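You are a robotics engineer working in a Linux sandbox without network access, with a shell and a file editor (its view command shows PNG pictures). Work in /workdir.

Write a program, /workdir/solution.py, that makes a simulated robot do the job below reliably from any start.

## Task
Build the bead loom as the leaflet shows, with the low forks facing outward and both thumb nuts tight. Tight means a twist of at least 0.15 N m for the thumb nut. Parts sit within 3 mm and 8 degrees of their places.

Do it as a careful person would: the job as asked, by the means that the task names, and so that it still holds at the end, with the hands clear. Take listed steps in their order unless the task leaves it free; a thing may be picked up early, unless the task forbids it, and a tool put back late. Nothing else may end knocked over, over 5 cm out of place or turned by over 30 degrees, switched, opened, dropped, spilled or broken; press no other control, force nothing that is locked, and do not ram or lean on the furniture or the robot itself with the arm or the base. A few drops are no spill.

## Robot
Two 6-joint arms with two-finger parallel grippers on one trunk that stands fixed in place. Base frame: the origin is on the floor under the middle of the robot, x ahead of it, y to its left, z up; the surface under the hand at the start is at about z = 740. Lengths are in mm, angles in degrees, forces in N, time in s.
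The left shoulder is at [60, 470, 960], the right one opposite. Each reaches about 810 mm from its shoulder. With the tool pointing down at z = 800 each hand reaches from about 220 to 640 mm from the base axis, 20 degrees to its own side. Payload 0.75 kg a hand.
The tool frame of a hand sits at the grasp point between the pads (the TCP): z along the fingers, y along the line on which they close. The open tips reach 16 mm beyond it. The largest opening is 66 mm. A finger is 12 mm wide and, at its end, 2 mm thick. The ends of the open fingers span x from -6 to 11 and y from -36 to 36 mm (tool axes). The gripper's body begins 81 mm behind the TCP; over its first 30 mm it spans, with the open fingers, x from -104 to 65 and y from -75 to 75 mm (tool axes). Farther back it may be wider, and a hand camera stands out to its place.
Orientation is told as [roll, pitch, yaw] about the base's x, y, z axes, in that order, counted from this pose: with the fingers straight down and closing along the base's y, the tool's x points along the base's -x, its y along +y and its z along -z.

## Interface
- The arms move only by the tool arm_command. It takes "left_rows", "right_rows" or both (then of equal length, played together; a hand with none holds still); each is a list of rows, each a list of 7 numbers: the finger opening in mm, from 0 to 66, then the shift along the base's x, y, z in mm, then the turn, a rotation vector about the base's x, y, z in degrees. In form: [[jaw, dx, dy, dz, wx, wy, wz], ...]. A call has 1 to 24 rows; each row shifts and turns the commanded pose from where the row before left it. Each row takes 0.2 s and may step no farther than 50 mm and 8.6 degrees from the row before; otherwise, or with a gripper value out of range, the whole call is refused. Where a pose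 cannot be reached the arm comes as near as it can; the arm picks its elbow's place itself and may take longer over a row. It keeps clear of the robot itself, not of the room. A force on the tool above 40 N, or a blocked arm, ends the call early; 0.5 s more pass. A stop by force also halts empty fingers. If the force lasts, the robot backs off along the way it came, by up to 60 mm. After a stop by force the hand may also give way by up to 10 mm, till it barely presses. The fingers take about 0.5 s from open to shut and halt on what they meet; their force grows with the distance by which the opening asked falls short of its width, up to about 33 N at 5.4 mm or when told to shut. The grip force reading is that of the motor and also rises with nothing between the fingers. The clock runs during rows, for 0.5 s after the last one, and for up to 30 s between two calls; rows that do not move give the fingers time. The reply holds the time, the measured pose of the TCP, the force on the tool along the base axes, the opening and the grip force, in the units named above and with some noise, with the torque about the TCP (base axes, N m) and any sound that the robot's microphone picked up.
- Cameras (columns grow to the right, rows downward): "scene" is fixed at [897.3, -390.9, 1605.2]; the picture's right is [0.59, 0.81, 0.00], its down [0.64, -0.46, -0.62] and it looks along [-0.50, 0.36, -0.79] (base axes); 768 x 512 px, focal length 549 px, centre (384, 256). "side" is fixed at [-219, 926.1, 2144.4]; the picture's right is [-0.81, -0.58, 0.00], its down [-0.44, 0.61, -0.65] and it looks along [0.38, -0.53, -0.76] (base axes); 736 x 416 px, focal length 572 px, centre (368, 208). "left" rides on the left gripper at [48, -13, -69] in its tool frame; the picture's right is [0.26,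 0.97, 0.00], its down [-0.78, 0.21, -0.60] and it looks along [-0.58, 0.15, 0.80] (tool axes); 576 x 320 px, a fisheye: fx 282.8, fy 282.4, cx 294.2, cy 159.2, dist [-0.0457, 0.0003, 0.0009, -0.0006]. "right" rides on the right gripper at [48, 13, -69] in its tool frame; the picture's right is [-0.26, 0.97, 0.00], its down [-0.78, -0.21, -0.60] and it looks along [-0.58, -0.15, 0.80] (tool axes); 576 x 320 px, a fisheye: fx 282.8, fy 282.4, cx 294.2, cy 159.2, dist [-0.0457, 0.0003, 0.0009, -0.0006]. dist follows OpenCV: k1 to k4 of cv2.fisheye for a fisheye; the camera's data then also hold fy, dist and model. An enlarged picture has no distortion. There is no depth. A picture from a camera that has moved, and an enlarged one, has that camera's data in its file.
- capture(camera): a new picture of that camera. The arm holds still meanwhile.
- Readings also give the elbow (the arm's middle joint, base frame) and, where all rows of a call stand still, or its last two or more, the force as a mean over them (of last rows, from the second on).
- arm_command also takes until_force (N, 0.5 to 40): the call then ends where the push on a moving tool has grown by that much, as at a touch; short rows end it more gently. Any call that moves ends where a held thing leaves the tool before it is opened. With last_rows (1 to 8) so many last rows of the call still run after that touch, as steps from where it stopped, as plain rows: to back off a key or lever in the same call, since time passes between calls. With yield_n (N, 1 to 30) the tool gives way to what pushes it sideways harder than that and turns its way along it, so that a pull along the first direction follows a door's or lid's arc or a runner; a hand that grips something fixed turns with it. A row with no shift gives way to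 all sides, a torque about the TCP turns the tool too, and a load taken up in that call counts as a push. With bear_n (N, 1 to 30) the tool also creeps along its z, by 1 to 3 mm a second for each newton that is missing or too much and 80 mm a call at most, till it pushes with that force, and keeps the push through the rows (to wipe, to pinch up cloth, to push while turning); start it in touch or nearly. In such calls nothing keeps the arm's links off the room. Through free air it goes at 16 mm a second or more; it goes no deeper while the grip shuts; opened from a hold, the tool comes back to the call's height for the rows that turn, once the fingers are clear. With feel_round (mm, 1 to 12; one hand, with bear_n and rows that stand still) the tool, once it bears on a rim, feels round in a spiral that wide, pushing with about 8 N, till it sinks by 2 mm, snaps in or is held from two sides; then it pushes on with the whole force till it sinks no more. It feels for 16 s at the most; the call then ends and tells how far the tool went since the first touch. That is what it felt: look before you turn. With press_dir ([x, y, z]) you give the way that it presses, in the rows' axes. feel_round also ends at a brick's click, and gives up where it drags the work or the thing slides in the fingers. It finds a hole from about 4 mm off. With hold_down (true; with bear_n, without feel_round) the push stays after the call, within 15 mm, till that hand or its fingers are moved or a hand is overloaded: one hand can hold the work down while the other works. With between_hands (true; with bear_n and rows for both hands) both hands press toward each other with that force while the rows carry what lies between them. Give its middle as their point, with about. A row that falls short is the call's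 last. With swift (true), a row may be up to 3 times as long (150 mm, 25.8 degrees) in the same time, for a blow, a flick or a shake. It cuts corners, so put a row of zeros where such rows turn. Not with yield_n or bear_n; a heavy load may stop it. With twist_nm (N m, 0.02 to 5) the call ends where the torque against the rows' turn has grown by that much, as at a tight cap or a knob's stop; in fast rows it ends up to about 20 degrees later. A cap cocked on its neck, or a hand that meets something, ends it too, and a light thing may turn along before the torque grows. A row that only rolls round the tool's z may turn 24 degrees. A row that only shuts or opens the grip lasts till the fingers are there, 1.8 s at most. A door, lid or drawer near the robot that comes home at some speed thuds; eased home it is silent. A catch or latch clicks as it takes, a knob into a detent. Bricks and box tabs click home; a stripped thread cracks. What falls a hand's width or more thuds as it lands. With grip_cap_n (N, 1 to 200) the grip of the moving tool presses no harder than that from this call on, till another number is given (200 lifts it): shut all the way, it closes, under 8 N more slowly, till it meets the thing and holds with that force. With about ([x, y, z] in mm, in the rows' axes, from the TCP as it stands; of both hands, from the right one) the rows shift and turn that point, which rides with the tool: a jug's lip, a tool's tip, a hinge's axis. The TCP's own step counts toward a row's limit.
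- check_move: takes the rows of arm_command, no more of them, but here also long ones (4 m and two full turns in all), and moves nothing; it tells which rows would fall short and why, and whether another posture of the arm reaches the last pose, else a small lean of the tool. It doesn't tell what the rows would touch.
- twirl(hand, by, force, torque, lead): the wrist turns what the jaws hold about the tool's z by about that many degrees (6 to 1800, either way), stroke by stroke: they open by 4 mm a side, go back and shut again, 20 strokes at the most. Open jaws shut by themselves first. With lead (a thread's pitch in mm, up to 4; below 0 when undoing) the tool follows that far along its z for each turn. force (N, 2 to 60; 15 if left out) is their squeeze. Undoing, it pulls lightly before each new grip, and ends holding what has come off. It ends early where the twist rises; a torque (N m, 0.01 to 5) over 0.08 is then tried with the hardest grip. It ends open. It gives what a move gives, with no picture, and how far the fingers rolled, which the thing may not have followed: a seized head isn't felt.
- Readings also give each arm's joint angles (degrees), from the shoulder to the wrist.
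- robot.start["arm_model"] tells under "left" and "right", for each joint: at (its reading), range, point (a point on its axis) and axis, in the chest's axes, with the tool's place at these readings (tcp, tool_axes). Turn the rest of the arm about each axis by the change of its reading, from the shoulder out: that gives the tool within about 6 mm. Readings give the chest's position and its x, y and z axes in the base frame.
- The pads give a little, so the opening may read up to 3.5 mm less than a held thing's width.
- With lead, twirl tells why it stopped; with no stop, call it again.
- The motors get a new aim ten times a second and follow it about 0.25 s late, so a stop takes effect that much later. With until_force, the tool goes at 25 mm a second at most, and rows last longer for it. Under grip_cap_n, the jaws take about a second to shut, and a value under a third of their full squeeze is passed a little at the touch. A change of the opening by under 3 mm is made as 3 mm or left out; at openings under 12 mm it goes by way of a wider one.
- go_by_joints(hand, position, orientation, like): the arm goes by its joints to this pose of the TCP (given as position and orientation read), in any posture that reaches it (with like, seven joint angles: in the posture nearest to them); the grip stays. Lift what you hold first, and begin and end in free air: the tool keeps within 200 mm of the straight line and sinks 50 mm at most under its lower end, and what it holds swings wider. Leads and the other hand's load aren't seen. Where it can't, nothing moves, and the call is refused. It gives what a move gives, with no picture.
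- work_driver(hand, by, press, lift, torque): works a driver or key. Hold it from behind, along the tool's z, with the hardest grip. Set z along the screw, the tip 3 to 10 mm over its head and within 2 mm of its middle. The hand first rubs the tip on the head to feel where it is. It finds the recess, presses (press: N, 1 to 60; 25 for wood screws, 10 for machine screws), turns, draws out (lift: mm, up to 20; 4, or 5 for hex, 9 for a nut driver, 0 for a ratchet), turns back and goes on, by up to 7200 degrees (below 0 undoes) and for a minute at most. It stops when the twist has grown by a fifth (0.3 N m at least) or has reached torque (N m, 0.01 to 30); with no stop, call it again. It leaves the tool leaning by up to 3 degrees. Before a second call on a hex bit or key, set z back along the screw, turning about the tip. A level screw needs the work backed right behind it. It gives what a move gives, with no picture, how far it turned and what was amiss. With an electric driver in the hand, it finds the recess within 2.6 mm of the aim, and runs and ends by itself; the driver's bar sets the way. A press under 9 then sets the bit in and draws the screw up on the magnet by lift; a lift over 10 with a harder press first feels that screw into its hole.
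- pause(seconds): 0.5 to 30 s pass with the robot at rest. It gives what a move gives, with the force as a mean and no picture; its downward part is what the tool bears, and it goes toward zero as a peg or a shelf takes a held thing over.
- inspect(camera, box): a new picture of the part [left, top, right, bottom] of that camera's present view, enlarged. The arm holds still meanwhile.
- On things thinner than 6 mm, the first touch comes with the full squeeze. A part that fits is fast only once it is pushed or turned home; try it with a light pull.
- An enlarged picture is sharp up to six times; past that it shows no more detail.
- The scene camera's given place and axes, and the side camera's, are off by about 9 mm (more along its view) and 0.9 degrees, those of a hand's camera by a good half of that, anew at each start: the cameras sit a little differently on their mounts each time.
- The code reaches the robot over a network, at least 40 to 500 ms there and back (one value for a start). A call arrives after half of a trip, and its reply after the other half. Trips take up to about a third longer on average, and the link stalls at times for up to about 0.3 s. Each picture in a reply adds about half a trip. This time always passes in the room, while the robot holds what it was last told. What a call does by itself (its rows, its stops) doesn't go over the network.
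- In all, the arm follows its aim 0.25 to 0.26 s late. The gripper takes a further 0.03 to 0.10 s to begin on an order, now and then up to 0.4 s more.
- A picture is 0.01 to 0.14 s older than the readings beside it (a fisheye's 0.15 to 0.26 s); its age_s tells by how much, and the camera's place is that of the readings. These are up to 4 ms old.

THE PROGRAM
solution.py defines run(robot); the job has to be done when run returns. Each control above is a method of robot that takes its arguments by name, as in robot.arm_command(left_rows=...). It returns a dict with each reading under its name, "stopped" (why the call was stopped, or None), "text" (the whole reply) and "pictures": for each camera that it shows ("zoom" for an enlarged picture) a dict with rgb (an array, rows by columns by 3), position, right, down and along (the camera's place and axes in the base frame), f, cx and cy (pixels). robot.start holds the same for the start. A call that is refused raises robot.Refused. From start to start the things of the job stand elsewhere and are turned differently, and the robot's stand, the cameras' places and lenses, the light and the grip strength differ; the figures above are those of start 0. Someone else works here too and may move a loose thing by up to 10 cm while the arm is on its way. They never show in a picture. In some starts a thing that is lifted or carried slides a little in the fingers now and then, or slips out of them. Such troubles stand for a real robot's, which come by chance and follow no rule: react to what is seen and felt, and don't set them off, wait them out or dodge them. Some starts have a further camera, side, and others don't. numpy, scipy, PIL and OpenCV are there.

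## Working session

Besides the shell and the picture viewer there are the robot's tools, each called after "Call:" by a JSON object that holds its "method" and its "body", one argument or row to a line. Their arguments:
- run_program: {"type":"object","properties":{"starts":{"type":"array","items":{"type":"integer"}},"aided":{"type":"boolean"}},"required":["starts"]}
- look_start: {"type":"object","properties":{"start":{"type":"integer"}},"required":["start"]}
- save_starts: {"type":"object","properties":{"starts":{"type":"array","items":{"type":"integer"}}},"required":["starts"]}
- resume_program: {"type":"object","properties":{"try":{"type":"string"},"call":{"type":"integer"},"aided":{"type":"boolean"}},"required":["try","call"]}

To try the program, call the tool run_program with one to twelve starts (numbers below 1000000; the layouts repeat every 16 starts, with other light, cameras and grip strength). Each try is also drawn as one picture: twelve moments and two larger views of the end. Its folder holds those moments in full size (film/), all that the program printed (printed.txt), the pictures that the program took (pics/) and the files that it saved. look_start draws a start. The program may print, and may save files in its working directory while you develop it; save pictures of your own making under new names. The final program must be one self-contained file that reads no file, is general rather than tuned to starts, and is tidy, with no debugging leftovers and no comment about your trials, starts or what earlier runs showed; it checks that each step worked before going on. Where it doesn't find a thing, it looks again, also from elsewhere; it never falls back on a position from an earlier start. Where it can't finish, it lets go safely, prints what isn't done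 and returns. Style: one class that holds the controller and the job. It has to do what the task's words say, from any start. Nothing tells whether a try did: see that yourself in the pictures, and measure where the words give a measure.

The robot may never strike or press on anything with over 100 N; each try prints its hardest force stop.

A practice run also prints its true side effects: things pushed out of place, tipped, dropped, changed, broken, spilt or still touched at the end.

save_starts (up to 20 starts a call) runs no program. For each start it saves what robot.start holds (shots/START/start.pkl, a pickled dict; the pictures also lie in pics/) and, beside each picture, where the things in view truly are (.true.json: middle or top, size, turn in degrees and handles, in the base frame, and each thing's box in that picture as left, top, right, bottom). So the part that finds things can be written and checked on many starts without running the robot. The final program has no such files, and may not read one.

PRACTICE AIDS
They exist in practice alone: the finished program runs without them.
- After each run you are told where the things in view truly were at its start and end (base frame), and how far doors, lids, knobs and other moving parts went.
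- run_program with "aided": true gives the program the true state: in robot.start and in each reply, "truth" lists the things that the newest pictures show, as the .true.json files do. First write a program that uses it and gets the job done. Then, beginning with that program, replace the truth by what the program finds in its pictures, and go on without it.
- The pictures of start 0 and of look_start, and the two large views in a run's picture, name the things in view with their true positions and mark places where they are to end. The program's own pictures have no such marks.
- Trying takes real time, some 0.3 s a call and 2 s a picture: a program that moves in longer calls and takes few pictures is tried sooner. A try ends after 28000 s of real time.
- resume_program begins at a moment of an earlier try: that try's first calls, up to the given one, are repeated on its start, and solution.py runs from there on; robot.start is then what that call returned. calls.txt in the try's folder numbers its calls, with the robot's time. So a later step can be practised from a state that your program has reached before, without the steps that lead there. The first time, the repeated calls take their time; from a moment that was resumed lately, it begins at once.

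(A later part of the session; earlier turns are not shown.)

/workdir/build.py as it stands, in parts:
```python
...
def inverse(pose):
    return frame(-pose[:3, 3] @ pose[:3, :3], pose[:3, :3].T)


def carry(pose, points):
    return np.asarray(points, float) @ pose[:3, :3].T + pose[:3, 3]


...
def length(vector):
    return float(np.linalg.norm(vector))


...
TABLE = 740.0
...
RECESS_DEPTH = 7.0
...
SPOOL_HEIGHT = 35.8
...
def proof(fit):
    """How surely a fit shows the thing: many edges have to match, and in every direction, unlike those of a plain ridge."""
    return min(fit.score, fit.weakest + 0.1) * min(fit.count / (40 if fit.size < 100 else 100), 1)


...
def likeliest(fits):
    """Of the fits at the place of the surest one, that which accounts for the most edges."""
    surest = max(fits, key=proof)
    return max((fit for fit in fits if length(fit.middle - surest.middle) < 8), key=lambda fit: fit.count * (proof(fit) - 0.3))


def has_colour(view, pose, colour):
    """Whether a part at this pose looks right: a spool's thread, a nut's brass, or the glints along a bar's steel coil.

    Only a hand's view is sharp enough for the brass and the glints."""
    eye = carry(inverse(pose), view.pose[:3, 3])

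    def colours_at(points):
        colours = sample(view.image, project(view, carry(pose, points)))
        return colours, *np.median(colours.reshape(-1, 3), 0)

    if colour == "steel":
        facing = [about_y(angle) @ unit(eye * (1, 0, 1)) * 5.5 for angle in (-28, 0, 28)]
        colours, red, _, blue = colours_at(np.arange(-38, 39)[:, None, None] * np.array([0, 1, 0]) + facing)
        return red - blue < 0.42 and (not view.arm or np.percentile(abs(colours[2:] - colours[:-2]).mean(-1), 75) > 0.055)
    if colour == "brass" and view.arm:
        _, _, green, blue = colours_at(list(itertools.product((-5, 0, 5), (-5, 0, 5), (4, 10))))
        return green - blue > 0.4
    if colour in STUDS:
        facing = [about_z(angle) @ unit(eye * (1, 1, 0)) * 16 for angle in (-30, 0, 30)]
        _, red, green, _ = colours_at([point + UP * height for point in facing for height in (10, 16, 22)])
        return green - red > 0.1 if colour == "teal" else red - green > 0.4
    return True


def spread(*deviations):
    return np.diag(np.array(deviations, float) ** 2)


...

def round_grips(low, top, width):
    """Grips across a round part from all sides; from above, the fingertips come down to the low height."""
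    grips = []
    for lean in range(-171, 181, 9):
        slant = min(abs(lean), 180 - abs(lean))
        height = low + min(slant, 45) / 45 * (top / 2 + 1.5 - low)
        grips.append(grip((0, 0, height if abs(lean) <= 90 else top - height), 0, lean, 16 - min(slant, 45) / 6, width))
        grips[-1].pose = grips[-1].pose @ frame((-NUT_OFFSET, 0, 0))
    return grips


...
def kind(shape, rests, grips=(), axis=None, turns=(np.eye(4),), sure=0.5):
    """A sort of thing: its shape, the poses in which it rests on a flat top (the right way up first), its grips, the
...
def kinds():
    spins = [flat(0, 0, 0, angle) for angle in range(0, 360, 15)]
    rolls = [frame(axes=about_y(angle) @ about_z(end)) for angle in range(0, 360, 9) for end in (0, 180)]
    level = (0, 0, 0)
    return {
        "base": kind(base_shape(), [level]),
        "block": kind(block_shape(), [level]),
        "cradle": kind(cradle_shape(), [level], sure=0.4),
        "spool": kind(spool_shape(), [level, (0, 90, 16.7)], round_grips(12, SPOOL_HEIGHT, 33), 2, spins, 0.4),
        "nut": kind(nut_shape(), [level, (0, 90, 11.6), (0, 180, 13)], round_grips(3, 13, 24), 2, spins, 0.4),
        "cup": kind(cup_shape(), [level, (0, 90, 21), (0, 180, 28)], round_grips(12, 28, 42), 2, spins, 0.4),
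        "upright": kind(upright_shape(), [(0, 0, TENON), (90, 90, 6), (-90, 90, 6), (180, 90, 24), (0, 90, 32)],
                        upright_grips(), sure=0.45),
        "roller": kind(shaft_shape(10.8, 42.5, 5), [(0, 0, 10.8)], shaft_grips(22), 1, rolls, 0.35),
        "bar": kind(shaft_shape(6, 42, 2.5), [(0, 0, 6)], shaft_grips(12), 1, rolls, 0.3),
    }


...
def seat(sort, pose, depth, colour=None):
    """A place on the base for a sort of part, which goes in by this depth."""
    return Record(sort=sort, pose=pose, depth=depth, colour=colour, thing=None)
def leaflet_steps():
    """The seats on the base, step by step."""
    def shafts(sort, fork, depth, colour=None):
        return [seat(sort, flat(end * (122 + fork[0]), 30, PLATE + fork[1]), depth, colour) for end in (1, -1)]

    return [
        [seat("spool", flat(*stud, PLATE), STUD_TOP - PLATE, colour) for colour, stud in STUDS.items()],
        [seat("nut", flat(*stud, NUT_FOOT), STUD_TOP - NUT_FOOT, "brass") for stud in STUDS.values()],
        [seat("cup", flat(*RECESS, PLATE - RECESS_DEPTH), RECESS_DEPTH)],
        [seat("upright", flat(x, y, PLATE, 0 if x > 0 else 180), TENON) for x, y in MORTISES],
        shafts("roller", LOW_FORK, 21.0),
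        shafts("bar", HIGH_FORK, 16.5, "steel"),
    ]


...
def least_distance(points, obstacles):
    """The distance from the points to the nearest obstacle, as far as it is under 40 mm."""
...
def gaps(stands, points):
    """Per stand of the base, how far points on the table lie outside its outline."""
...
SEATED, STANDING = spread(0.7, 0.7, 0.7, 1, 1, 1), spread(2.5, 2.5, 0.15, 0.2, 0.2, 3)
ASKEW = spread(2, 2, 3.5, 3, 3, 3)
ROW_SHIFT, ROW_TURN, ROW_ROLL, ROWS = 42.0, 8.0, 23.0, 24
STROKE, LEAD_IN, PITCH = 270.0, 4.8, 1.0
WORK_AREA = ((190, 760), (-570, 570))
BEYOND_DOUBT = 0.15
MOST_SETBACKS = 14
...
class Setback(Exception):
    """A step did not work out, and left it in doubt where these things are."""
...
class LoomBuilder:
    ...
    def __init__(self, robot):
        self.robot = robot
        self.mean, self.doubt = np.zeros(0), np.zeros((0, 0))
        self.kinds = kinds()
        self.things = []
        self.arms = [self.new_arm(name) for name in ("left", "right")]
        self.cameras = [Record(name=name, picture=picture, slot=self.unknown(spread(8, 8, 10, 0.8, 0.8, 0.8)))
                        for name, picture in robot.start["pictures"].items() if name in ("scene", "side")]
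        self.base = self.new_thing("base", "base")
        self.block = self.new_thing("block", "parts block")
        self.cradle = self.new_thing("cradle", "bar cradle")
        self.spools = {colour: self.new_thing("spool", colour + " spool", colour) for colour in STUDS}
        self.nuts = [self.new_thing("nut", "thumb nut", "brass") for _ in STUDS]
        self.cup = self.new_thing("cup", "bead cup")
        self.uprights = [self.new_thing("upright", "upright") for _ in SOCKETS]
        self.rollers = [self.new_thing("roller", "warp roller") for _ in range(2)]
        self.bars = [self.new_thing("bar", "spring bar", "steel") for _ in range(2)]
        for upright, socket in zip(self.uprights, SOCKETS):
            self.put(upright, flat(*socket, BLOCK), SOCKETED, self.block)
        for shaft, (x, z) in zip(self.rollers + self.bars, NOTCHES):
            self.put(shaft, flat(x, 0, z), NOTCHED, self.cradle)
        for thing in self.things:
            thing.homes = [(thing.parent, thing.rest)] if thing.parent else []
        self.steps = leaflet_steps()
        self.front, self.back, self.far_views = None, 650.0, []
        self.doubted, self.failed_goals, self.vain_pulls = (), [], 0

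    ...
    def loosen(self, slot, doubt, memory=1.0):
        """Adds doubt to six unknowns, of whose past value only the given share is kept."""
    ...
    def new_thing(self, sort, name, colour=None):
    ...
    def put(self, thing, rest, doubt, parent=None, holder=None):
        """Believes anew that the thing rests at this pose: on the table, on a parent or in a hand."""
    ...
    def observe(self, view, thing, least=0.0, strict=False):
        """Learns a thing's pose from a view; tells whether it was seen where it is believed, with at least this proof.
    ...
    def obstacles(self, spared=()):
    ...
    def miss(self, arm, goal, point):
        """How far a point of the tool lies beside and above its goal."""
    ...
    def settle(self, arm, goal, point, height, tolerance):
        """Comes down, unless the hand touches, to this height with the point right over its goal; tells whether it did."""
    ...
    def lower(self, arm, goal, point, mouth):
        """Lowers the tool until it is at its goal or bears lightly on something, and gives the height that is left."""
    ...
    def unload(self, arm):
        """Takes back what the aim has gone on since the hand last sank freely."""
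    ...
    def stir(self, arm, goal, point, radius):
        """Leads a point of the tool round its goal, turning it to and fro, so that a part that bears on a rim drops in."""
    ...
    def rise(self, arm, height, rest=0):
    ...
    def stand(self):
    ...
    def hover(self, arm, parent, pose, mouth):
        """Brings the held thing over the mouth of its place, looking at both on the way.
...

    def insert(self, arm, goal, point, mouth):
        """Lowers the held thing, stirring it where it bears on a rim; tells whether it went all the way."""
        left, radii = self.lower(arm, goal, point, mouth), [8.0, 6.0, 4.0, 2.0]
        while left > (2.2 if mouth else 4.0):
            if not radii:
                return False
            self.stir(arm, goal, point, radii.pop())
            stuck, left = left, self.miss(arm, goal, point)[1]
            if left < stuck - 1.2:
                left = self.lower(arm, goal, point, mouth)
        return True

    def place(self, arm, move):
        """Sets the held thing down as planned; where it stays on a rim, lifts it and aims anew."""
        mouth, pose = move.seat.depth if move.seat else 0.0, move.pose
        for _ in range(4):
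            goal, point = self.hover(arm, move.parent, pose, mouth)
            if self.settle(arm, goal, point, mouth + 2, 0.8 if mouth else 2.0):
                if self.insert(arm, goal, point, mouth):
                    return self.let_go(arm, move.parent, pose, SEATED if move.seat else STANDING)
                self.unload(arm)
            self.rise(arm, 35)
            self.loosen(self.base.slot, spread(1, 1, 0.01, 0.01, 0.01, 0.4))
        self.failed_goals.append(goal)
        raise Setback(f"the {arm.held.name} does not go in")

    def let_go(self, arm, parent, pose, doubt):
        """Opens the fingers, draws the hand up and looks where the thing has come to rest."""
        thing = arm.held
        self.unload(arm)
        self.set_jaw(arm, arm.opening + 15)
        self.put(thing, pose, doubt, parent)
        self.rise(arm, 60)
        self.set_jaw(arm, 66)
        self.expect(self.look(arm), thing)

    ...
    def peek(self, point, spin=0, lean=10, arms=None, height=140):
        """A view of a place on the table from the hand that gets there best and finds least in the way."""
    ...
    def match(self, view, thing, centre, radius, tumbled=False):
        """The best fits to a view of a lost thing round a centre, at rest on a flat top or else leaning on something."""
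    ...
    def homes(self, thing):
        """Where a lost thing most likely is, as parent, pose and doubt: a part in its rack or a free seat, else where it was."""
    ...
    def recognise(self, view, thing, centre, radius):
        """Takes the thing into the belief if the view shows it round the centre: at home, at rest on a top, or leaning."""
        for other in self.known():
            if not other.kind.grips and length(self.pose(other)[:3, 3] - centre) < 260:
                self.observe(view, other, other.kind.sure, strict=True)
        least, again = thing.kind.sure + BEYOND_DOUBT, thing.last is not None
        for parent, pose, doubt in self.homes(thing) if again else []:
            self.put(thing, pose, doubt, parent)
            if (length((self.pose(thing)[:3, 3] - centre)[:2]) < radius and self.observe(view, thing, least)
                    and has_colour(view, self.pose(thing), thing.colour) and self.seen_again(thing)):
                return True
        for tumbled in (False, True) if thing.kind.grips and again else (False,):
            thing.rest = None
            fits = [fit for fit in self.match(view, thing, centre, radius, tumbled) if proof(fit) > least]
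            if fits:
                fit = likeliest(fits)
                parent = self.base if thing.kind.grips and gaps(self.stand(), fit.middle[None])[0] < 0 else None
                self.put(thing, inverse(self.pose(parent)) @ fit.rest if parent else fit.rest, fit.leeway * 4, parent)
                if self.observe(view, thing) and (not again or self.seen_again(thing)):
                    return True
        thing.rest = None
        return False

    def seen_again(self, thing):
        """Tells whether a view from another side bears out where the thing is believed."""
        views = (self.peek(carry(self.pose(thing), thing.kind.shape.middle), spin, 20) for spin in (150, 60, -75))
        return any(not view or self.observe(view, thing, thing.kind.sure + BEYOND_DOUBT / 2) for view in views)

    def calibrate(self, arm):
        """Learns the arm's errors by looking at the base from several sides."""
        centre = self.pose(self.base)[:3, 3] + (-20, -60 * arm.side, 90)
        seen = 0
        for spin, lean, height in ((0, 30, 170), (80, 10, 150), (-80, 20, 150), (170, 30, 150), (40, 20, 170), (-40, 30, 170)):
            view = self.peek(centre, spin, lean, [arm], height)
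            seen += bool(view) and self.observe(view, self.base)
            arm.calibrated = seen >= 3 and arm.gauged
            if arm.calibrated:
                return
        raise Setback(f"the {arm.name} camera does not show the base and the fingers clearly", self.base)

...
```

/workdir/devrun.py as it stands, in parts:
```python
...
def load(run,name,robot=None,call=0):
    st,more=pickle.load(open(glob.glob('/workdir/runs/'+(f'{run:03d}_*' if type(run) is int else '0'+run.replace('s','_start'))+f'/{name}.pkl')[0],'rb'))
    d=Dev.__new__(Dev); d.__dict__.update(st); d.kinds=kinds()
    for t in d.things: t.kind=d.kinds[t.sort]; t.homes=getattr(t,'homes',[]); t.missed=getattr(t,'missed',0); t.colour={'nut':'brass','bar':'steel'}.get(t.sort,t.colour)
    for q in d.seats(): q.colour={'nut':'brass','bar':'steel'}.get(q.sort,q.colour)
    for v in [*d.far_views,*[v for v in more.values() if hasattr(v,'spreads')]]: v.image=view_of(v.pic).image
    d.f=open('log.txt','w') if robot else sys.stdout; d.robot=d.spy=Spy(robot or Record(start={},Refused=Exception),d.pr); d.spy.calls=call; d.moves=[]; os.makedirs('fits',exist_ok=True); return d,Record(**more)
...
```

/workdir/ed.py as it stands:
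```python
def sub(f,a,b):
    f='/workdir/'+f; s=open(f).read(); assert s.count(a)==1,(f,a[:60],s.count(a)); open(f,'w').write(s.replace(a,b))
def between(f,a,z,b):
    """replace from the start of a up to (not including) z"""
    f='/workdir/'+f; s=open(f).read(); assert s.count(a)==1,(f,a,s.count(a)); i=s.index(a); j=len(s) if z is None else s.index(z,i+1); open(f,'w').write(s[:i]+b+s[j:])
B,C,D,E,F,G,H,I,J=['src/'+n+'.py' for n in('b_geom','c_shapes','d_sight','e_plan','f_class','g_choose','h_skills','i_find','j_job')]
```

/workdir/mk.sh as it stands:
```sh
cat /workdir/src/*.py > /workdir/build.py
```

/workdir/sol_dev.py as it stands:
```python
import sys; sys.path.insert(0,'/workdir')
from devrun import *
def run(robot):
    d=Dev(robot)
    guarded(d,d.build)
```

```bash
cd /workdir && cat > e52.py <<'EOF'
from ed import *
between(H,'    def insert(self','    def let_go(self','''    def insert(self, arm, goal, point, mouth):
        """Lowers the held thing, stirring it where it bears on a rim, and gives the height that is left."""
        left = self.lower(arm, goal, point, mouth)
        for radius in (2.0, 4.0, 6.0, 8.0):
            if left < (HOME if mouth else 4.0):
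                break
            self.stir(arm, goal, point, radius)
            stuck, left = left, self.miss(arm, goal, point)[1]
            if left < stuck - 1.2:
                left = self.lower(arm, goal, point, mouth)
        return left

    def place(self, arm, move):
        """Sets the held thing down as planned; where it stays on a rim, lifts it and aims anew."""
        mouth, pose = move.seat.depth if move.seat else 0.0, move.pose
        for _ in range(4):
            goal, point = self.hover(arm, move.parent, pose, mouth)
            if self.settle(arm, goal, point, mouth + 2, 0.8 if mouth else 2.0):
                left = self.insert(arm, goal, point, mouth)
                if left < (mouth / 2 if mouth else 4.0):
                    return self.let_go(arm, move.parent, pose, STANDING if not mouth else SEATED if left < HOME else ASKEW)
                self.unload(arm)
            self.rise(arm, 35)
            self.loosen(self.base.slot, spread(1, 1, 0.01, 0.01, 0.01, 0.4))
        self.failed_goals.append(goal)
        raise Setback(f"the {arm.held.name} does not go in")

''')
sub(F,'STROKE, LEAD_IN, PITCH = 270.0, 4.8, 1.0\n','STROKE, LEAD_IN, PITCH = 270.0, 4.8, 1.0\nHOME = 2.2\n')
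sub(E,'''def round_grips(low, top, width):
    """Grips across a round part from all sides; from above, the fingertips come down to the low height."""''','''def round_grips(low, middle, top, width):
    """Grips across a round part: from above the fingertips come down to the low height, from the side to the middle one."""''')
sub(E,'(top / 2 + 1.5 - low)','(middle - low)')
sub(E,'round_grips(12, SPOOL_HEIGHT, 33)','round_grips(12, 19.5, SPOOL_HEIGHT, 33)')
sub(E,'round_grips(3, 13, 24)','round_grips(3, 8, 13, 24)')
sub(E,'round_grips(12, 28, 42)','round_grips(12, 19.5, 28, 42)')
sub(E,'PLATE - RECESS_DEPTH), RECESS_DEPTH)]','PLATE - RECESS_DEPTH), RECESS_DEPTH, "white")]')
sub(F,'self.new_thing("cup", "bead cup")','self.new_thing("cup", "bead cup", "white")')
sub(D,'''    """Whether a part at this pose looks right: a spool's thread, a nut's brass, or the glints along a bar's steel coil.
''','''    """Whether a part at this pose looks right: a spool's thread, the cup's white, a nut's brass, or a bar's glinting coil.
''')
sub(D,'''    if colour == "brass" and view.arm:''','''    if colour == "white":
        _, red, _, blue = colours_at(list(itertools.product((-8, 0, 8), (-8, 0, 8), (14, 24))))
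        return red - blue < 0.45
    if colour == "brass" and view.arm:''')
between(I,'        least, again = thing.kind.sure + BEYOND_DOUBT','    def calibrate(self','''        least, again = thing.kind.sure + BEYOND_DOUBT, thing.last is not None
        for parent, pose, doubt in self.homes(thing) if again else []:
            self.put(thing, pose, doubt, parent)
            if length((self.pose(thing)[:3, 3] - centre)[:2]) < radius and self.confirm(view, thing, least):
                return True
        for tumbled in (False, True) if thing.kind.grips and again else (False,):
            thing.rest = None
            fits = [fit for fit in self.match(view, thing, centre, radius, tumbled) if proof(fit) > least]
            if fits:
                fit = likeliest(fits)
                parent = self.base if thing.kind.grips and gaps(self.stand(), fit.middle[None])[0] < 0 else None
                self.put(thing, inverse(self.pose(parent)) @ fit.rest if parent else fit.rest, fit.leeway * 4, parent)
                if self.confirm(view, thing) if again else self.observe(view, thing):
                    return True
        thing.rest = None
        return False

    def plausible(self, view, thing):
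        """Whether the thing, where it is believed, has the right colour and is not sunk in the table or in another thing."""
        middle = carry(self.pose(thing), thing.kind.shape.middle)
        return (middle[2] > TABLE and least_distance(middle[None], self.obstacles([thing])) > -3.5
                and has_colour(view, self.pose(thing), thing.colour))

    def confirm(self, view, thing, least=0.0):
        """Tells whether this view and one from another side bear out where the thing is believed."""
        if not (self.observe(view, thing, least) and self.plausible(view, thing)):
            return False
        others = (self.peek(carry(self.pose(thing), thing.kind.shape.middle), spin, 20) for spin in (150, 60, -75))
        return (any(not other or self.observe(other, thing, thing.kind.sure + BEYOND_DOUBT / 2) for other in others)
                and self.plausible(view, thing))

''')
EOF
python3 e52.py && sed -i "s/{'nut':'brass','bar':'steel'}/{'nut':'brass','bar':'steel','cup':'white'}/g" devrun.py && sh mk.sh && awk 'length>130' build.py; grep -n seen_again *.py | grep -v '^e[0-9]' | head; cat t_rec.py; grep -n "RECOG bead" runs/051_start47/log.txt runs/051_start51/log.txt | head
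```

```text
t_rec.py:3:    run,n=a.split(':'); d,m=load(run,'rec_'+n); d.seen_again=lambda t:True
from devrun import *
for a in sys.argv[1:]:
    run,n=a.split(':'); d,m=load(run,'rec_'+n); d.seen_again=lambda t:True
    os.chdir('/tmp'); os.makedirs('fits',exist_ok=True); r=LoomBuilder.recognise(d,m.view,m.thing,m.centre,m.radius); os.chdir('/workdir')
    print('==',a,r,*( (d.pose(m.thing)[:3,3].round(),round(angle_between(d.pose(m.thing)[:3,2],UP))) if r else ()))
runs/051_start47/log.txt:101:[60] RECOG bead cup True [595. -96. 755.] 55
runs/051_start47/log.txt:315:[654] RECOG bead cup True [403. 106. 779.] 130
runs/051_start47/log.txt:324:[681] RECOG bead cup True [455.   9. 751.] 130
runs/051_start47/log.txt:332:[707] RECOG bead cup True [447.  19. 753.] 130
runs/051_start47/log.txt:341:[735] RECOG bead cup True [442.  25. 755.] 130
runs/051_start47/log.txt:350:[765] RECOG bead cup True [437.  33. 755.] 130
runs/051_start47/log.txt:366:[820] RECOG bead cup True [457.  23. 754.] 130
runs/051_start47/log.txt:375:[847] RECOG bead cup True [453.  31. 755.] 130
runs/051_start47/log.txt:401:[958] RECOG bead cup True [487.  72. 755.] 130
runs/051_start47/log.txt:410:[987] RECOG bead cup True [486.  78. 755.] 130
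```

```bash
cd /workdir && sed -i 's/d.seen_again=lambda t:True/d.peek=lambda *a,**k:None/' t_rec.py && ls runs/051_start47/rec_* | sed 's/.*rec_//;s/.pkl//' | sort -n | tr '\n' ' '; echo; ls runs/051_start51/rec_* | sed 's/.*rec_//;s/.pkl//' | sort -n | tr '\n' ' '; echo; grep -n "RECOG" runs/051_start51/log.txt | cut -c1-100
```

```text
7 14 15 16 17 18 19 20 70 72 74 76 78 83 85 96 98 100 101 103 105 106 108 
7 14 15 16 17 18 19 20 51 72 74 76 78 80 82 84 86 87 89 91 93 95 
10:[12] RECOG base True [394. -26. 773.] 55
42:[37] RECOG parts block True [572. 282. 786.] 55
51:[41] RECOG bar cradle True [ 510. -321.  756.] 55
61:[45] RECOG teal spool True [302. 217. 760.] 55
72:[49] RECOG red spool True [ 595. -137.  758.] 55
83:[53] RECOG thumb nut True [397. 226. 746.] 55
93:[57] RECOG thumb nut True [ 387. -300.  746.] 55
103:[60] RECOG bead cup True [ 331. -369.  755.] 55
223:[391] RECOG thumb nut True [387. 162. 804.] 130
305:[610] RECOG bead cup True [436. -52. 853.] 130
314:[638] RECOG bead cup True [415.  35. 755.] 130
323:[669] RECOG bead cup True [413.  39. 756.] 130
332:[697] RECOG bead cup True [413.  39. 756.] 130
341:[729] RECOG bead cup True [413.  39. 756.] 130
350:[759] RECOG bead cup True [423.  46. 755.] 130
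359:[787] RECOG bead cup True [424.  47. 756.] 130
369:[831] RECOG base True [368. -23. 760.] 130
373:[840] RECOG bead cup True [424.  47. 755.] 130
382:[869] RECOG bead cup True [432.  54. 755.] 130
391:[898] RECOG bead cup True [432.  54. 756.] 130
400:[928] RECOG bead cup True [432.  54. 755.] 130
```

```bash
cd /workdir && timeout 550 python3 t_rec.py 51s47:20 51s47:70 51s47:72 51s47:74 51s51:20 51s51:72 51s51:74 2>&1 | grep -E '^==|Error|match' | cut -c1-170
```

```text
[0]   match bead cup pic20 close 1s 0.86@596,-97,15/-1/t0 0.85@596,-97,15/-1/t0 0.85@596,-97,15/1/t0 0.21@632,-86,15/0/t0
== 51s47:20 True [596. -97. 740.] 0
[0]   match bead cup pic70 close 1s 0.92@403,107,35/-0/t0 0.89@403,107,35/180/t179
== 51s47:70 True [403. 107. 760.] 0
[0]   match bead cup pic72 close 1s 0.19@455,-107,21/89/t90
[0]   match bead cup pic72 close tumbled 1s 0.70@401,112,31/137/t19
== 51s47:72 True [402. 113. 757.] 10
[0]   match bead cup pic74 close 1s 0.37@396,108,41/177/t90 0.32@392,113,41/114/t90 0.29@391,104,41/-70/t90 0.22@338,21,41/-172/t90
[0]   match bead cup pic74 close tumbled 1s 0.77@394,120,31/177/t11 0.53@400,118,43/6/t80 0.38@394,119,23/167/t104 0.33@563,43,25/-105/t102
== 51s47:74 True [395. 120. 756.] 7
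[0]   match bead cup pic20 close 1s 0.84@329,-370,15/-0/t0 0.83@329,-370,15/0/t0 0.83@329,-370,15/-0/t0 0.83@329,-370,15/0/t0
== 51s51:20 True [ 329. -370.  740.] 0
[0]   match bead cup pic72 close 1s 0.31@455,42,21/-163/t90 0.23@463,47,13/-180/t180 0.19@467,67,13/-180/t180 0.18@459,46,21/-144/t90
[0]   match bead cup pic72 close tumbled 1s 0.33@473,54,20/87/t46 0.31@443,17,47/-41/t126 0.29@467,51,16/11/t114 0.14@429,7,41/12/t115
== 51s51:72 False
[0]   match bead cup pic74 close 1s 0.27@402,-21,76/-27/t90 0.11@425,-80,76/-46/t90 0.10@403,-53,77/179/t90
[0]   match bead cup pic74 close tumbled 1s 0.31@411,-31,73/0/t116 0.31@436,-94,105/104/t89 0.23@427,-78,40/-1/t111 0.19@404,-49,70/-38/t90
== 51s51:74 False
```

```bash
cd /workdir && cp sol_dev.py solution.py && python3 -c "import solution"
```

```text
(no output)
```

Call:
{"method": "run_program", "body": {
  "starts": [47,63,35,36,38,48,49,53]
}}

```text
start 47: the program ran to its end; ended at 1728 s after 959 calls; force stops 0; side effects: none; picture: runs/052_start47/film.png
truly, at the start (base frame, mm): loom base middle [438.0, 86.0, 773.0], turned -13.0 degrees; loom upright middle [583.0, 374.0, 790.0], turned -106.0 degrees; loom upright middle [514.0, 393.0, 790.0], turned -106.0 degrees; loom upright middle [557.0, 281.0, 790.0], turned -106.0 degrees; loom upright middle [488.0, 301.0, 790.0], turned -106.0 degrees; warp roller middle [480.0, -174.0, 761.0], turned -90.0 degrees; spring bar middle [480.0, -224.0, 759.0], turned -90.0 degrees; warp roller middle [480.0, -274.0, 761.0], turned -90.0 degrees; spring bar middle [480.0, -324.0, 759.0], turned -90.0 degrees; teal thread spool middle [272.0, 361.0, 758.0], turned -152.0 degrees; red thread spool middle [326.0, -333.0, 758.0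], turned 48.0 degrees; bead cup middle [599.0, -98.0, 754.0], turned 104.0 degrees; thumb nut middle [417.0, 501.0, 746.0], turned -33.0 degrees; thumb nut middle [329.0, -180.0, 746.0], turned 35.0 degrees; white earring box middle [372.0, -768.0, 753.0], turned -94.0 degrees; parts block middle [536.0, 341.0, 749.0], turned -106.0 degrees
truly, at the end (base frame, mm): loom base middle [394.0, 74.0, 773.0], turned 0.0 degrees; loom upright middle [521.0, 53.0, 792.0], turned 0.0 degrees; loom upright middle [269.0, 53.0, 792.0], turned -180.0 degrees; loom upright middle [269.0, 154.0, 792.0], turned 180.0 degrees; loom upright middle [520.0, 154.0, 792.0], turned 0.0 degrees; warp roller middle [534.0, 103.0, 791.0], turned 0.0 degrees; spring bar middle [285.0, 105.0, 827.0], turned 0.0 degrees; warp roller middle [255.0, 104.0, 791.0], turned 0.0 degrees; spring bar middle [503.0, 102.0, 827.0], turned -180.0 degrees; teal thread spool middle [327.0, 11.0, 778.0], turned 93.0 degrees; red thread spool middle [392.0, 11.0, 778.0], turned 116.0 degrees; bead cup middle [460.0, 13.0, 767.0], turned 81.0 degrees; thumb nut middle [392.0, 12.0, 802.0], turned 18.0 degrees; thumb nut middle [326.0, 12.0, 802.0], turned 161.0 degrees; white earring box middle [372.0, -768.0, 753.0], turned -94.0 degrees; teal bracelet box middle [285.0, -880.0, 753.0], turned -88.0 degrees
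Setback: the red spool is not seen where it should be.
Setback: the thumb nut is not seen in the hand.
The loom is built.

start 63: the program ran to its end; ended at 1669 s after 969 calls; force stops 0; side effects: none; picture: runs/052_start63/film.png
truly, at the start (base frame, mm): loom base middle [438.0, 86.0, 773.0], turned -13.0 degrees; loom upright middle [583.0, 374.0, 790.0], turned -106.0 degrees; loom upright middle [514.0, 393.0, 790.0], turned -106.0 degrees; loom upright middle [557.0, 281.0, 790.0], turned -106.0 degrees; loom upright middle [488.0, 301.0, 790.0], turned -106.0 degrees; warp roller middle [480.0, -174.0, 761.0], turned -90.0 degrees; spring bar middle [480.0, -224.0, 759.0], turned -90.0 degrees; warp roller middle [480.0, -274.0, 761.0], turned -90.0 degrees; spring bar middle [480.0, -324.0, 759.0], turned -90.0 degrees; teal thread spool middle [272.0, 361.0, 758.0], turned -152.0 degrees; red thread spool middle [326.0, -333.0, 758.0], turned 48.0 degrees; bead cup middle [599.0, -98.0, 754.0], turned 104.0 degrees; thumb nut middle [417.0, 501.0, 746.0], turned -33.0 degrees; thumb nut middle [329.0, -180.0, 746.0], turned 35.0 degrees; parts block middle [536.0, 341.0, 749.0], turned -106.0 degrees; bar cradle middle [480.0, -250.0, 751.0], turned -90.0 degrees
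truly, at the end (base frame, mm): loom base middle [384.0, 83.0, 773.0], turned -4.0 degrees; loom upright middle [508.0, 55.0, 792.0], turned -4.0 degrees; loom upright middle [257.0, 71.0, 792.0], turned 176.0 degrees; loom upright middle [263.0, 172.0, 792.0], turned 176.0 degrees; loom upright middle [515.0, 155.0, 792.0], turned -4.0 degrees; warp roller middle [524.0, 103.0, 791.0], turned -4.0 degrees; spring bar middle [277.0, 120.0, 827.0], turned -4.0 degrees; warp roller middle [247.0, 124.0, 791.0], turned -4.0 degrees; spring bar middle [495.0, 107.0, 827.0], turned 176.0 degrees; teal thread spool middle [311.0, 26.0, 778.0], turned -109.0 degrees; red thread spool middle [378.0, 22.0, 778.0], turned -93.0 degrees; bead cup middle [446.0, 19.0, 767.0], turned 172.0 degrees; thumb nut middle [312.0, 26.0, 802.0], turned 43.0 degrees; thumb nut middle [378.0, 21.0, 802.0], turned 157.0 degrees; white earring box middle [372.0, -768.0, 753.0], turned -94.0 degrees; teal bracelet box middle [285.0, -880.0, 753.0], turned -88.0 degrees
Setback: the thumb nut has left the fingers.
The loom is built.

start 35: the program ran to its end; ended at 1447 s after 963 calls; force stops 0; side effects: none; picture: runs/052_start35/film.png
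truly, at the start (base frame, mm): loom base middle [378.0, -14.0, 773.0], turned 94.0 degrees; loom upright middle [585.0, 336.0, 790.0], turned -64.0 degrees; loom upright middle [521.0, 304.0, 790.0], turned -64.0 degrees; loom upright middle [628.0, 250.0, 790.0], turned -64.0 degrees; loom upright middle [563.0, 218.0, 790.0], turned -64.0 degrees; warp roller middle [495.0, -248.0, 761.0], turned -82.0 degrees; spring bar middle [502.0, -297.0, 759.0], turned -82.0 degrees; warp roller middle [509.0, -347.0, 761.0], turned -82.0 degrees; spring bar middle [517.0, -396.0, 759.0], turned -82.0 degrees; teal thread spool middle [302.0, 219.0, 758.0], turned 23.0 degrees; red thread spool middle [591.0, -140.0, 758.0], turned -12.0 degrees; bead cup middle [326.0, -371.0, 754.0], turned -147.0 degrees; thumb nut middle [396.0, 224.0, 746.0], turned -76.0 degrees; thumb nut middle [383.0, -302.0, 746.0], turned 106.0 degrees; bar cradle middle [506.0, -323.0, 751.0], turned -82.0 degrees; parts block middle [572.0, 281.0, 749.0], turned -64.0 degrees
truly, at the end (base frame, mm): loom base middle [351.0, -37.0, 773.0], turned 89.0 degrees; loom upright middle [374.0, 89.0, 792.0], turned 89.0 degrees; loom upright middle [369.0, -163.0, 792.0], turned -91.0 degrees; loom upright middle [269.0, -161.0, 792.0], turned -91.0 degrees; loom upright middle [274.0, 91.0, 792.0], turned 89.0 degrees; warp roller middle [320.0, -174.0, 791.0], turned -91.0 degrees; spring bar middle [320.0, -145.0, 827.0], turned -91.0 degrees; warp roller middle [323.0, 103.0, 791.0], turned 89.0 degrees; spring bar middle [325.0, 73.0, 827.0], turned -91.0 degrees; teal thread spool middle [412.0, -106.0, 778.0], turned -8.0 degrees; red thread spool middle [413.0, -40.0, 778.0], turned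 83.0 degrees; bead cup middle [413.0, 28.0, 767.0], turned 87.0 degrees; thumb nut middle [412.0, -106.0, 802.0], turned -8.0 degrees; thumb nut middle [413.0, -40.0, 802.0], turned -129.0 degrees; white earring box middle [422.0, -818.0, 753.0], turned -94.0 degrees; teal bracelet box middle [335.0, -930.0, 753.0], turned -88.0 degrees
The loom is built.

start 36: the program ran to its end; ended at 1595 s after 930 calls; force stops 0; side effects: none; picture: runs/052_start36/film.png
truly, at the start (base frame, mm): loom base middle [479.0, 24.0, 773.0], turned -92.0 degrees; loom upright middle [636.0, 372.0, 790.0], turned -72.0 degrees; loom upright middle [567.0, 350.0, 790.0], turned -72.0 degrees; loom upright middle [666.0, 281.0, 790.0], turned -72.0 degrees; loom upright middle [597.0, 259.0, 790.0], turned -72.0 degrees; warp roller middle [589.0, -222.0, 761.0], turned -62.0 degrees; spring bar middle [612.0, -266.0, 759.0], turned -62.0 degrees; warp roller middle [635.0, -310.0, 761.0], turned -62.0 degrees; spring bar middle [658.0, -355.0, 759.0], turned -62.0 degrees; teal thread spool middle [624.0, 138.0, 758.0], turned -174.0 degrees; red thread spool middle [464.0, -243.0, 758.0], turned 161.0 degrees; bead cup middle [452.0, -487.0, 754.0], turned -180.0 degrees; thumb nut middle [426.0, 374.0, 746.0], turned -79.0 degrees; thumb nut middle [403.0, -189.0, 746.0], turned 91.0 degrees; parts block middle [615.0, 319.0, 749.0], turned -72.0 degrees; bar cradle middle [624.0, -289.0, 751.0], turned -62.0 degrees
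truly, at the end (base frame, mm): loom base middle [406.0, -25.0, 773.0], turned -87.0 degrees; loom upright middle [393.0, -152.0, 792.0], turned -87.0 degrees; loom upright middle [479.0, 105.0, 792.0], turned 93.0 degrees; loom upright middle [379.0, 99.0, 792.0], turned 93.0 degrees; loom upright middle [493.0, -146.0, 792.0], turned -87.0 degrees; warp roller middle [429.0, 115.0, 791.0], turned -87.0 degrees; spring bar middle [431.0, 86.0, 827.0], turned -86.0 degrees; warp roller middle [444.0, -162.0, 791.0], turned -87.0 degrees; spring bar middle [443.0, -132.0, 827.0], turned -87.0 degrees; teal thread spool middle [341.0, 39.0, 778.0], turned -166.0 degrees; red thread spool middle [344.0, -27.0, 778.0], turned -179.0 degrees; bead cup middle [350.0, -94.0, 767.0], turned -135.0 degrees; thumb nut middle [340.0, 39.0, 802.0], turned -14.0 degrees; thumb nut middle [344.0, -26.0, 802.0], turned -140.0 degrees; white earring box middle [472.0, -818.0, 753.0], turned -94.0 degrees; teal bracelet box middle [385.0, -930.0, 753.0], turned -88.0 degrees
The loom is built.

start 38: the program ran to its end; ended at 1400 s after 915 calls; force stops 0; side effects: none; picture: runs/052_start38/film.png
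truly, at the start (base frame, mm): loom base middle [469.0, -35.0, 773.0], turned 18.0 degrees; loom upright middle [634.0, 320.0, 790.0], turned -83.0 degrees; loom upright middle [563.0, 311.0, 790.0], turned -83.0 degrees; loom upright middle [647.0, 225.0, 790.0], turned -83.0 degrees; loom upright middle [575.0, 216.0, 790.0], turned -83.0 degrees; warp roller middle [519.0, -255.0, 761.0], turned -86.0 degrees; spring bar middle [523.0, -305.0, 759.0], turned -86.0 degrees; warp roller middle [526.0, -355.0, 761.0], turned -86.0 degrees; spring bar middle [529.0, -405.0, 759.0], turned -86.0 degrees; teal thread spool middle [317.0, 198.0, 758.0], turned -17.0 degrees; red thread spool middle [315.0, -235.0, 758.0], turned -3.0 degrees; bead cup middle [400.0, -279.0, 754.0], turned 169.0 degrees; thumb nut middle [381.0, 278.0, 746.0], turned 122.0 degrees; thumb nut middle [393.0, -462.0, 746.0], turned 55.0 degrees; bar cradle middle [524.0, -331.0, 751.0], turned -86.0 degrees
truly, at the end (base frame, mm): loom base middle [405.0, -8.0, 773.0], turned 5.0 degrees; loom upright middle [273.0, 60.0, 792.0], turned -174.0 degrees; loom upright middle [532.0, -17.0, 792.0], turned 5.0 degrees; loom upright middle [282.0, -40.0, 792.0], turned -175.0 degrees; loom upright middle [524.0, 84.0, 792.0], turned 5.0 degrees; warp roller middle [265.0, 8.0, 791.0], turned 5.0 degrees; spring bar middle [294.0, 13.0, 827.0], turned 6.0 degrees; warp roller middle [541.0, 35.0, 791.0], turned -175.0 degrees; spring bar middle [511.0, 34.0, 827.0], turned -175.0 degrees; teal thread spool middle [343.0, -77.0, 778.0], turned 42.0 degrees; red thread spool middle [409.0, -71.0, 778.0], turned 88.0 degrees; bead cup middle [477.0, -61.0, 767.0], turned -122.0 degrees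; thumb nut middle [343.0, -76.0, 802.0], turned -171.0 degrees; thumb nut middle [409.0, -70.0, 802.0], turned -149.0 degrees; white earring box middle [422.0, -818.0, 753.0], turned -94.0 degrees; teal bracelet box middle [335.0, -930.0, 753.0], turned -88.0 degrees
Setback: the hand did not come to rest at its goal.
The loom is built.

start 48: the program ran to its end; ended at 1449 s after 898 calls; force stops 0; side effects: none; picture: runs/052_start48/film.png
truly, at the start (base frame, mm): loom base middle [461.0, -3.0, 773.0], turned 83.0 degrees; loom upright middle [520.0, 392.0, 790.0], turned -61.0 degrees; loom upright middle [457.0, 357.0, 790.0], turned -61.0 degrees; loom upright middle [566.0, 308.0, 790.0], turned -61.0 degrees; loom upright middle [503.0, 273.0, 790.0], turned -61.0 degrees; warp roller middle [518.0, -223.0, 761.0], turned -90.0 degrees; spring bar middle [518.0, -273.0, 759.0], turned -90.0 degrees; warp roller middle [518.0, -323.0, 761.0], turned -90.0 degrees; spring bar middle [518.0, -373.0, 759.0], turned -90.0 degrees; teal thread spool middle [373.0, 280.0, 758.0], turned 102.0 degrees; red thread spool middle [341.0, -236.0, 758.0], turned 41.0 degrees; bead cup middle [347.0, -462.0, 754.0], turned -54.0 degrees; thumb nut middle [357.0, 335.0, 746.0], turned 87.0 degrees; thumb nut middle [309.0, -163.0, 746.0], turned -71.0 degrees; parts block middle [509.0, 336.0, 749.0], turned -61.0 degrees; bar cradle middle [518.0, -299.0, 751.0], turned -90.0 degrees
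truly, at the end (base frame, mm): loom base middle [327.0, 45.0, 773.0], turned 92.0 degrees; loom upright middle [343.0, 172.0, 792.0], turned 92.0 degrees; loom upright middle [243.0, 168.0, 792.0], turned 92.0 degrees; loom upright middle [350.0, -80.0, 792.0], turned -89.0 degrees; loom upright middle [250.0, -83.0, 792.0], turned -88.0 degrees; warp roller middle [293.0, 183.0, 791.0], turned -88.0 degrees; spring bar middle [294.0, 153.0, 827.0], turned -88.0 degrees; warp roller middle [300.0, -94.0, 791.0], turned -88.0 degrees; spring bar middle [300.0, -65.0, 827.0], turned -88.0 degrees; teal thread spool middle [391.0, -22.0, 778.0], turned 13.0 degrees; red thread spool middle [388.0, 45.0, 778.0], turned 134.0 degrees; bead cup middle [384.0, 113.0, 767.0], turned 149.0 degrees; thumb nut middle [389.0, 45.0, 802.0], turned 117.0 degrees; thumb nut middle [391.0, -21.0, 802.0], turned 44.0 degrees; white earring box middle [372.0, -818.0, 753.0], turned -94.0 degrees; teal bracelet box middle [285.0, -930.0, 753.0], turned -88.0 degrees
Setback: the thumb nut is not seen where it should be.
The loom is built.

start 49: the program ran to its end; ended at 1340 s after 957 calls; force stops 0; side effects: none; picture: runs/052_start49/film.png
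truly, at the start (base frame, mm): loom base middle [465.0, 56.0, 773.0], turned 71.0 degrees; loom upright middle [485.0, 403.0, 790.0], turned -113.0 degrees; loom upright middle [419.0, 431.0, 790.0], turned -113.0 degrees; loom upright middle [448.0, 315.0, 790.0], turned -113.0 degrees; loom upright middle [381.0, 342.0, 790.0], turned -113.0 degrees; warp roller middle [511.0, -214.0, 761.0], turned -86.0 degrees; spring bar middle [514.0, -264.0, 759.0], turned -86.0 degrees; warp roller middle [517.0, -314.0, 761.0], turned -86.0 degrees; spring bar middle [521.0, -364.0, 759.0], turned -86.0 degrees; teal thread spool middle [276.0, 166.0, 758.0], turned -124.0 degrees; red thread spool middle [307.0, -426.0, 758.0], turned -23.0 degrees; bead cup middle [366.0, -365.0, 754.0], turned 90.0 degrees; thumb nut middle [300.0, 396.0, 746.0], turned -93.0 degrees; thumb nut middle [303.0, -209.0, 746.0], turned 19.0 degrees; parts block middle [435.0, 376.0, 749.0], turned -113.0 degrees; bar cradle middle [516.0, -290.0, 751.0], turned -86.0 degrees
truly, at the end (base frame, mm): loom base middle [373.0, -22.0, 773.0], turned 72.0 degrees; loom upright middle [337.0, 122.0, 792.0], turned 72.0 degrees; loom upright middle [432.0, 91.0, 792.0], turned 72.0 degrees; loom upright middle [353.0, -148.0, 792.0], turned -108.0 degrees; loom upright middle [258.0, -117.0, 792.0], turned -108.0 degrees; warp roller middle [388.0, 119.0, 791.0], turned -108.0 degrees; spring bar middle [380.0, 90.0, 827.0], turned -108.0 degrees; warp roller middle [302.0, -145.0, 791.0], turned -108.0 degrees; spring bar middle [310.0, -117.0, 827.0], turned -108.0 degrees; teal thread spool middle [411.0, -106.0, 778.0], turned -141.0 degrees; red thread spool middle [431.0, -44.0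, 778.0], turned -158.0 degrees; bead cup middle [451.0, 22.0, 767.0], turned -30.0 degrees; thumb nut middle [411.0, -106.0, 802.0], turned -61.0 degrees; thumb nut middle [431.0, -44.0, 802.0], turned 119.0 degrees; white earring box middle [372.0, -768.0, 753.0], turned -94.0 degrees; teal bracelet box middle [285.0, -880.0, 753.0], turned -88.0 degrees
The loom is built.

start 53: the program ran to its end; ended at 1617 s after 1028 calls; force stops 0; side effects: none; picture: runs/052_start53/film.png
truly, at the start (base frame, mm): loom base middle [514.0, -53.0, 773.0], turned -104.0 degrees; loom upright middle [647.0, 315.0, 790.0], turned -92.0 degrees; loom upright middle [576.0, 318.0, 790.0], turned -92.0 degrees; loom upright middle [643.0, 219.0, 790.0], turned -92.0 degrees; loom upright middle [571.0, 223.0, 790.0], turned -92.0 degrees; warp roller middle [564.0, -296.0, 761.0], turned -96.0 degrees; spring bar middle [558.0, -346.0, 759.0], turned -96.0 degrees; warp roller middle [553.0, -396.0, 761.0], turned -96.0 degrees; spring bar middle [547.0, -446.0, 759.0], turned -96.0 degrees; teal thread spool middle [307.0, 24.0, 758.0], turned 90.0 degrees; red thread spool middle [305.0, -122.0, 758.0], turned -143.0 degrees; bead cup middle [373.0, -320.0, 754.0], turned -97.0 degrees; thumb nut middle [295.0, 299.0, 746.0], turned -31.0 degrees; thumb nut middle [303.0, -343.0, 746.0], turned 24.0 degrees; bar cradle middle [556.0, -372.0, 751.0], turned -96.0 degrees
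truly, at the end (base frame, mm): loom base middle [392.0, -79.0, 773.0], turned -72.0 degrees; loom upright middle [412.0, -204.0, 792.0], turned -71.0 degrees; loom upright middle [429.0, 66.0, 792.0], turned 108.0 degrees; loom upright middle [334.0, 35.0, 792.0], turned 108.0 degrees; loom upright middle [508.0, -173.0, 792.0], turned -72.0 degrees; warp roller middle [465.0, -200.0, 791.0], turned -72.0 degrees; spring bar middle [456.0, -172.0, 827.0], turned -71.0 degrees; warp roller middle [378.0, 64.0, 791.0], turned 108.0 degrees; spring bar middle [388.0, 35.0, 827.0], turned -72.0 degrees; teal thread spool middle [312.0, -34.0, 778.0], turned 49.0 degrees; red thread spool middle [332.0, -96.0, 778.0], turned -149.0 degrees; bead cup middle [356.0, -161.0, 767.0], turned -59.0 degrees; thumb nut middle [332.0, -96.0, 802.0], turned -70.0 degrees; thumb nut middle [312.0, -34.0, 802.0], turned 161.0 degrees; white earring box middle [422.0, -868.0, 753.0], turned -94.0 degrees; teal bracelet box middle [335.0, -980.0, 753.0], turned -88.0 degrees
Setback: the red spool is not seen where it should be.
The loom is built.
```

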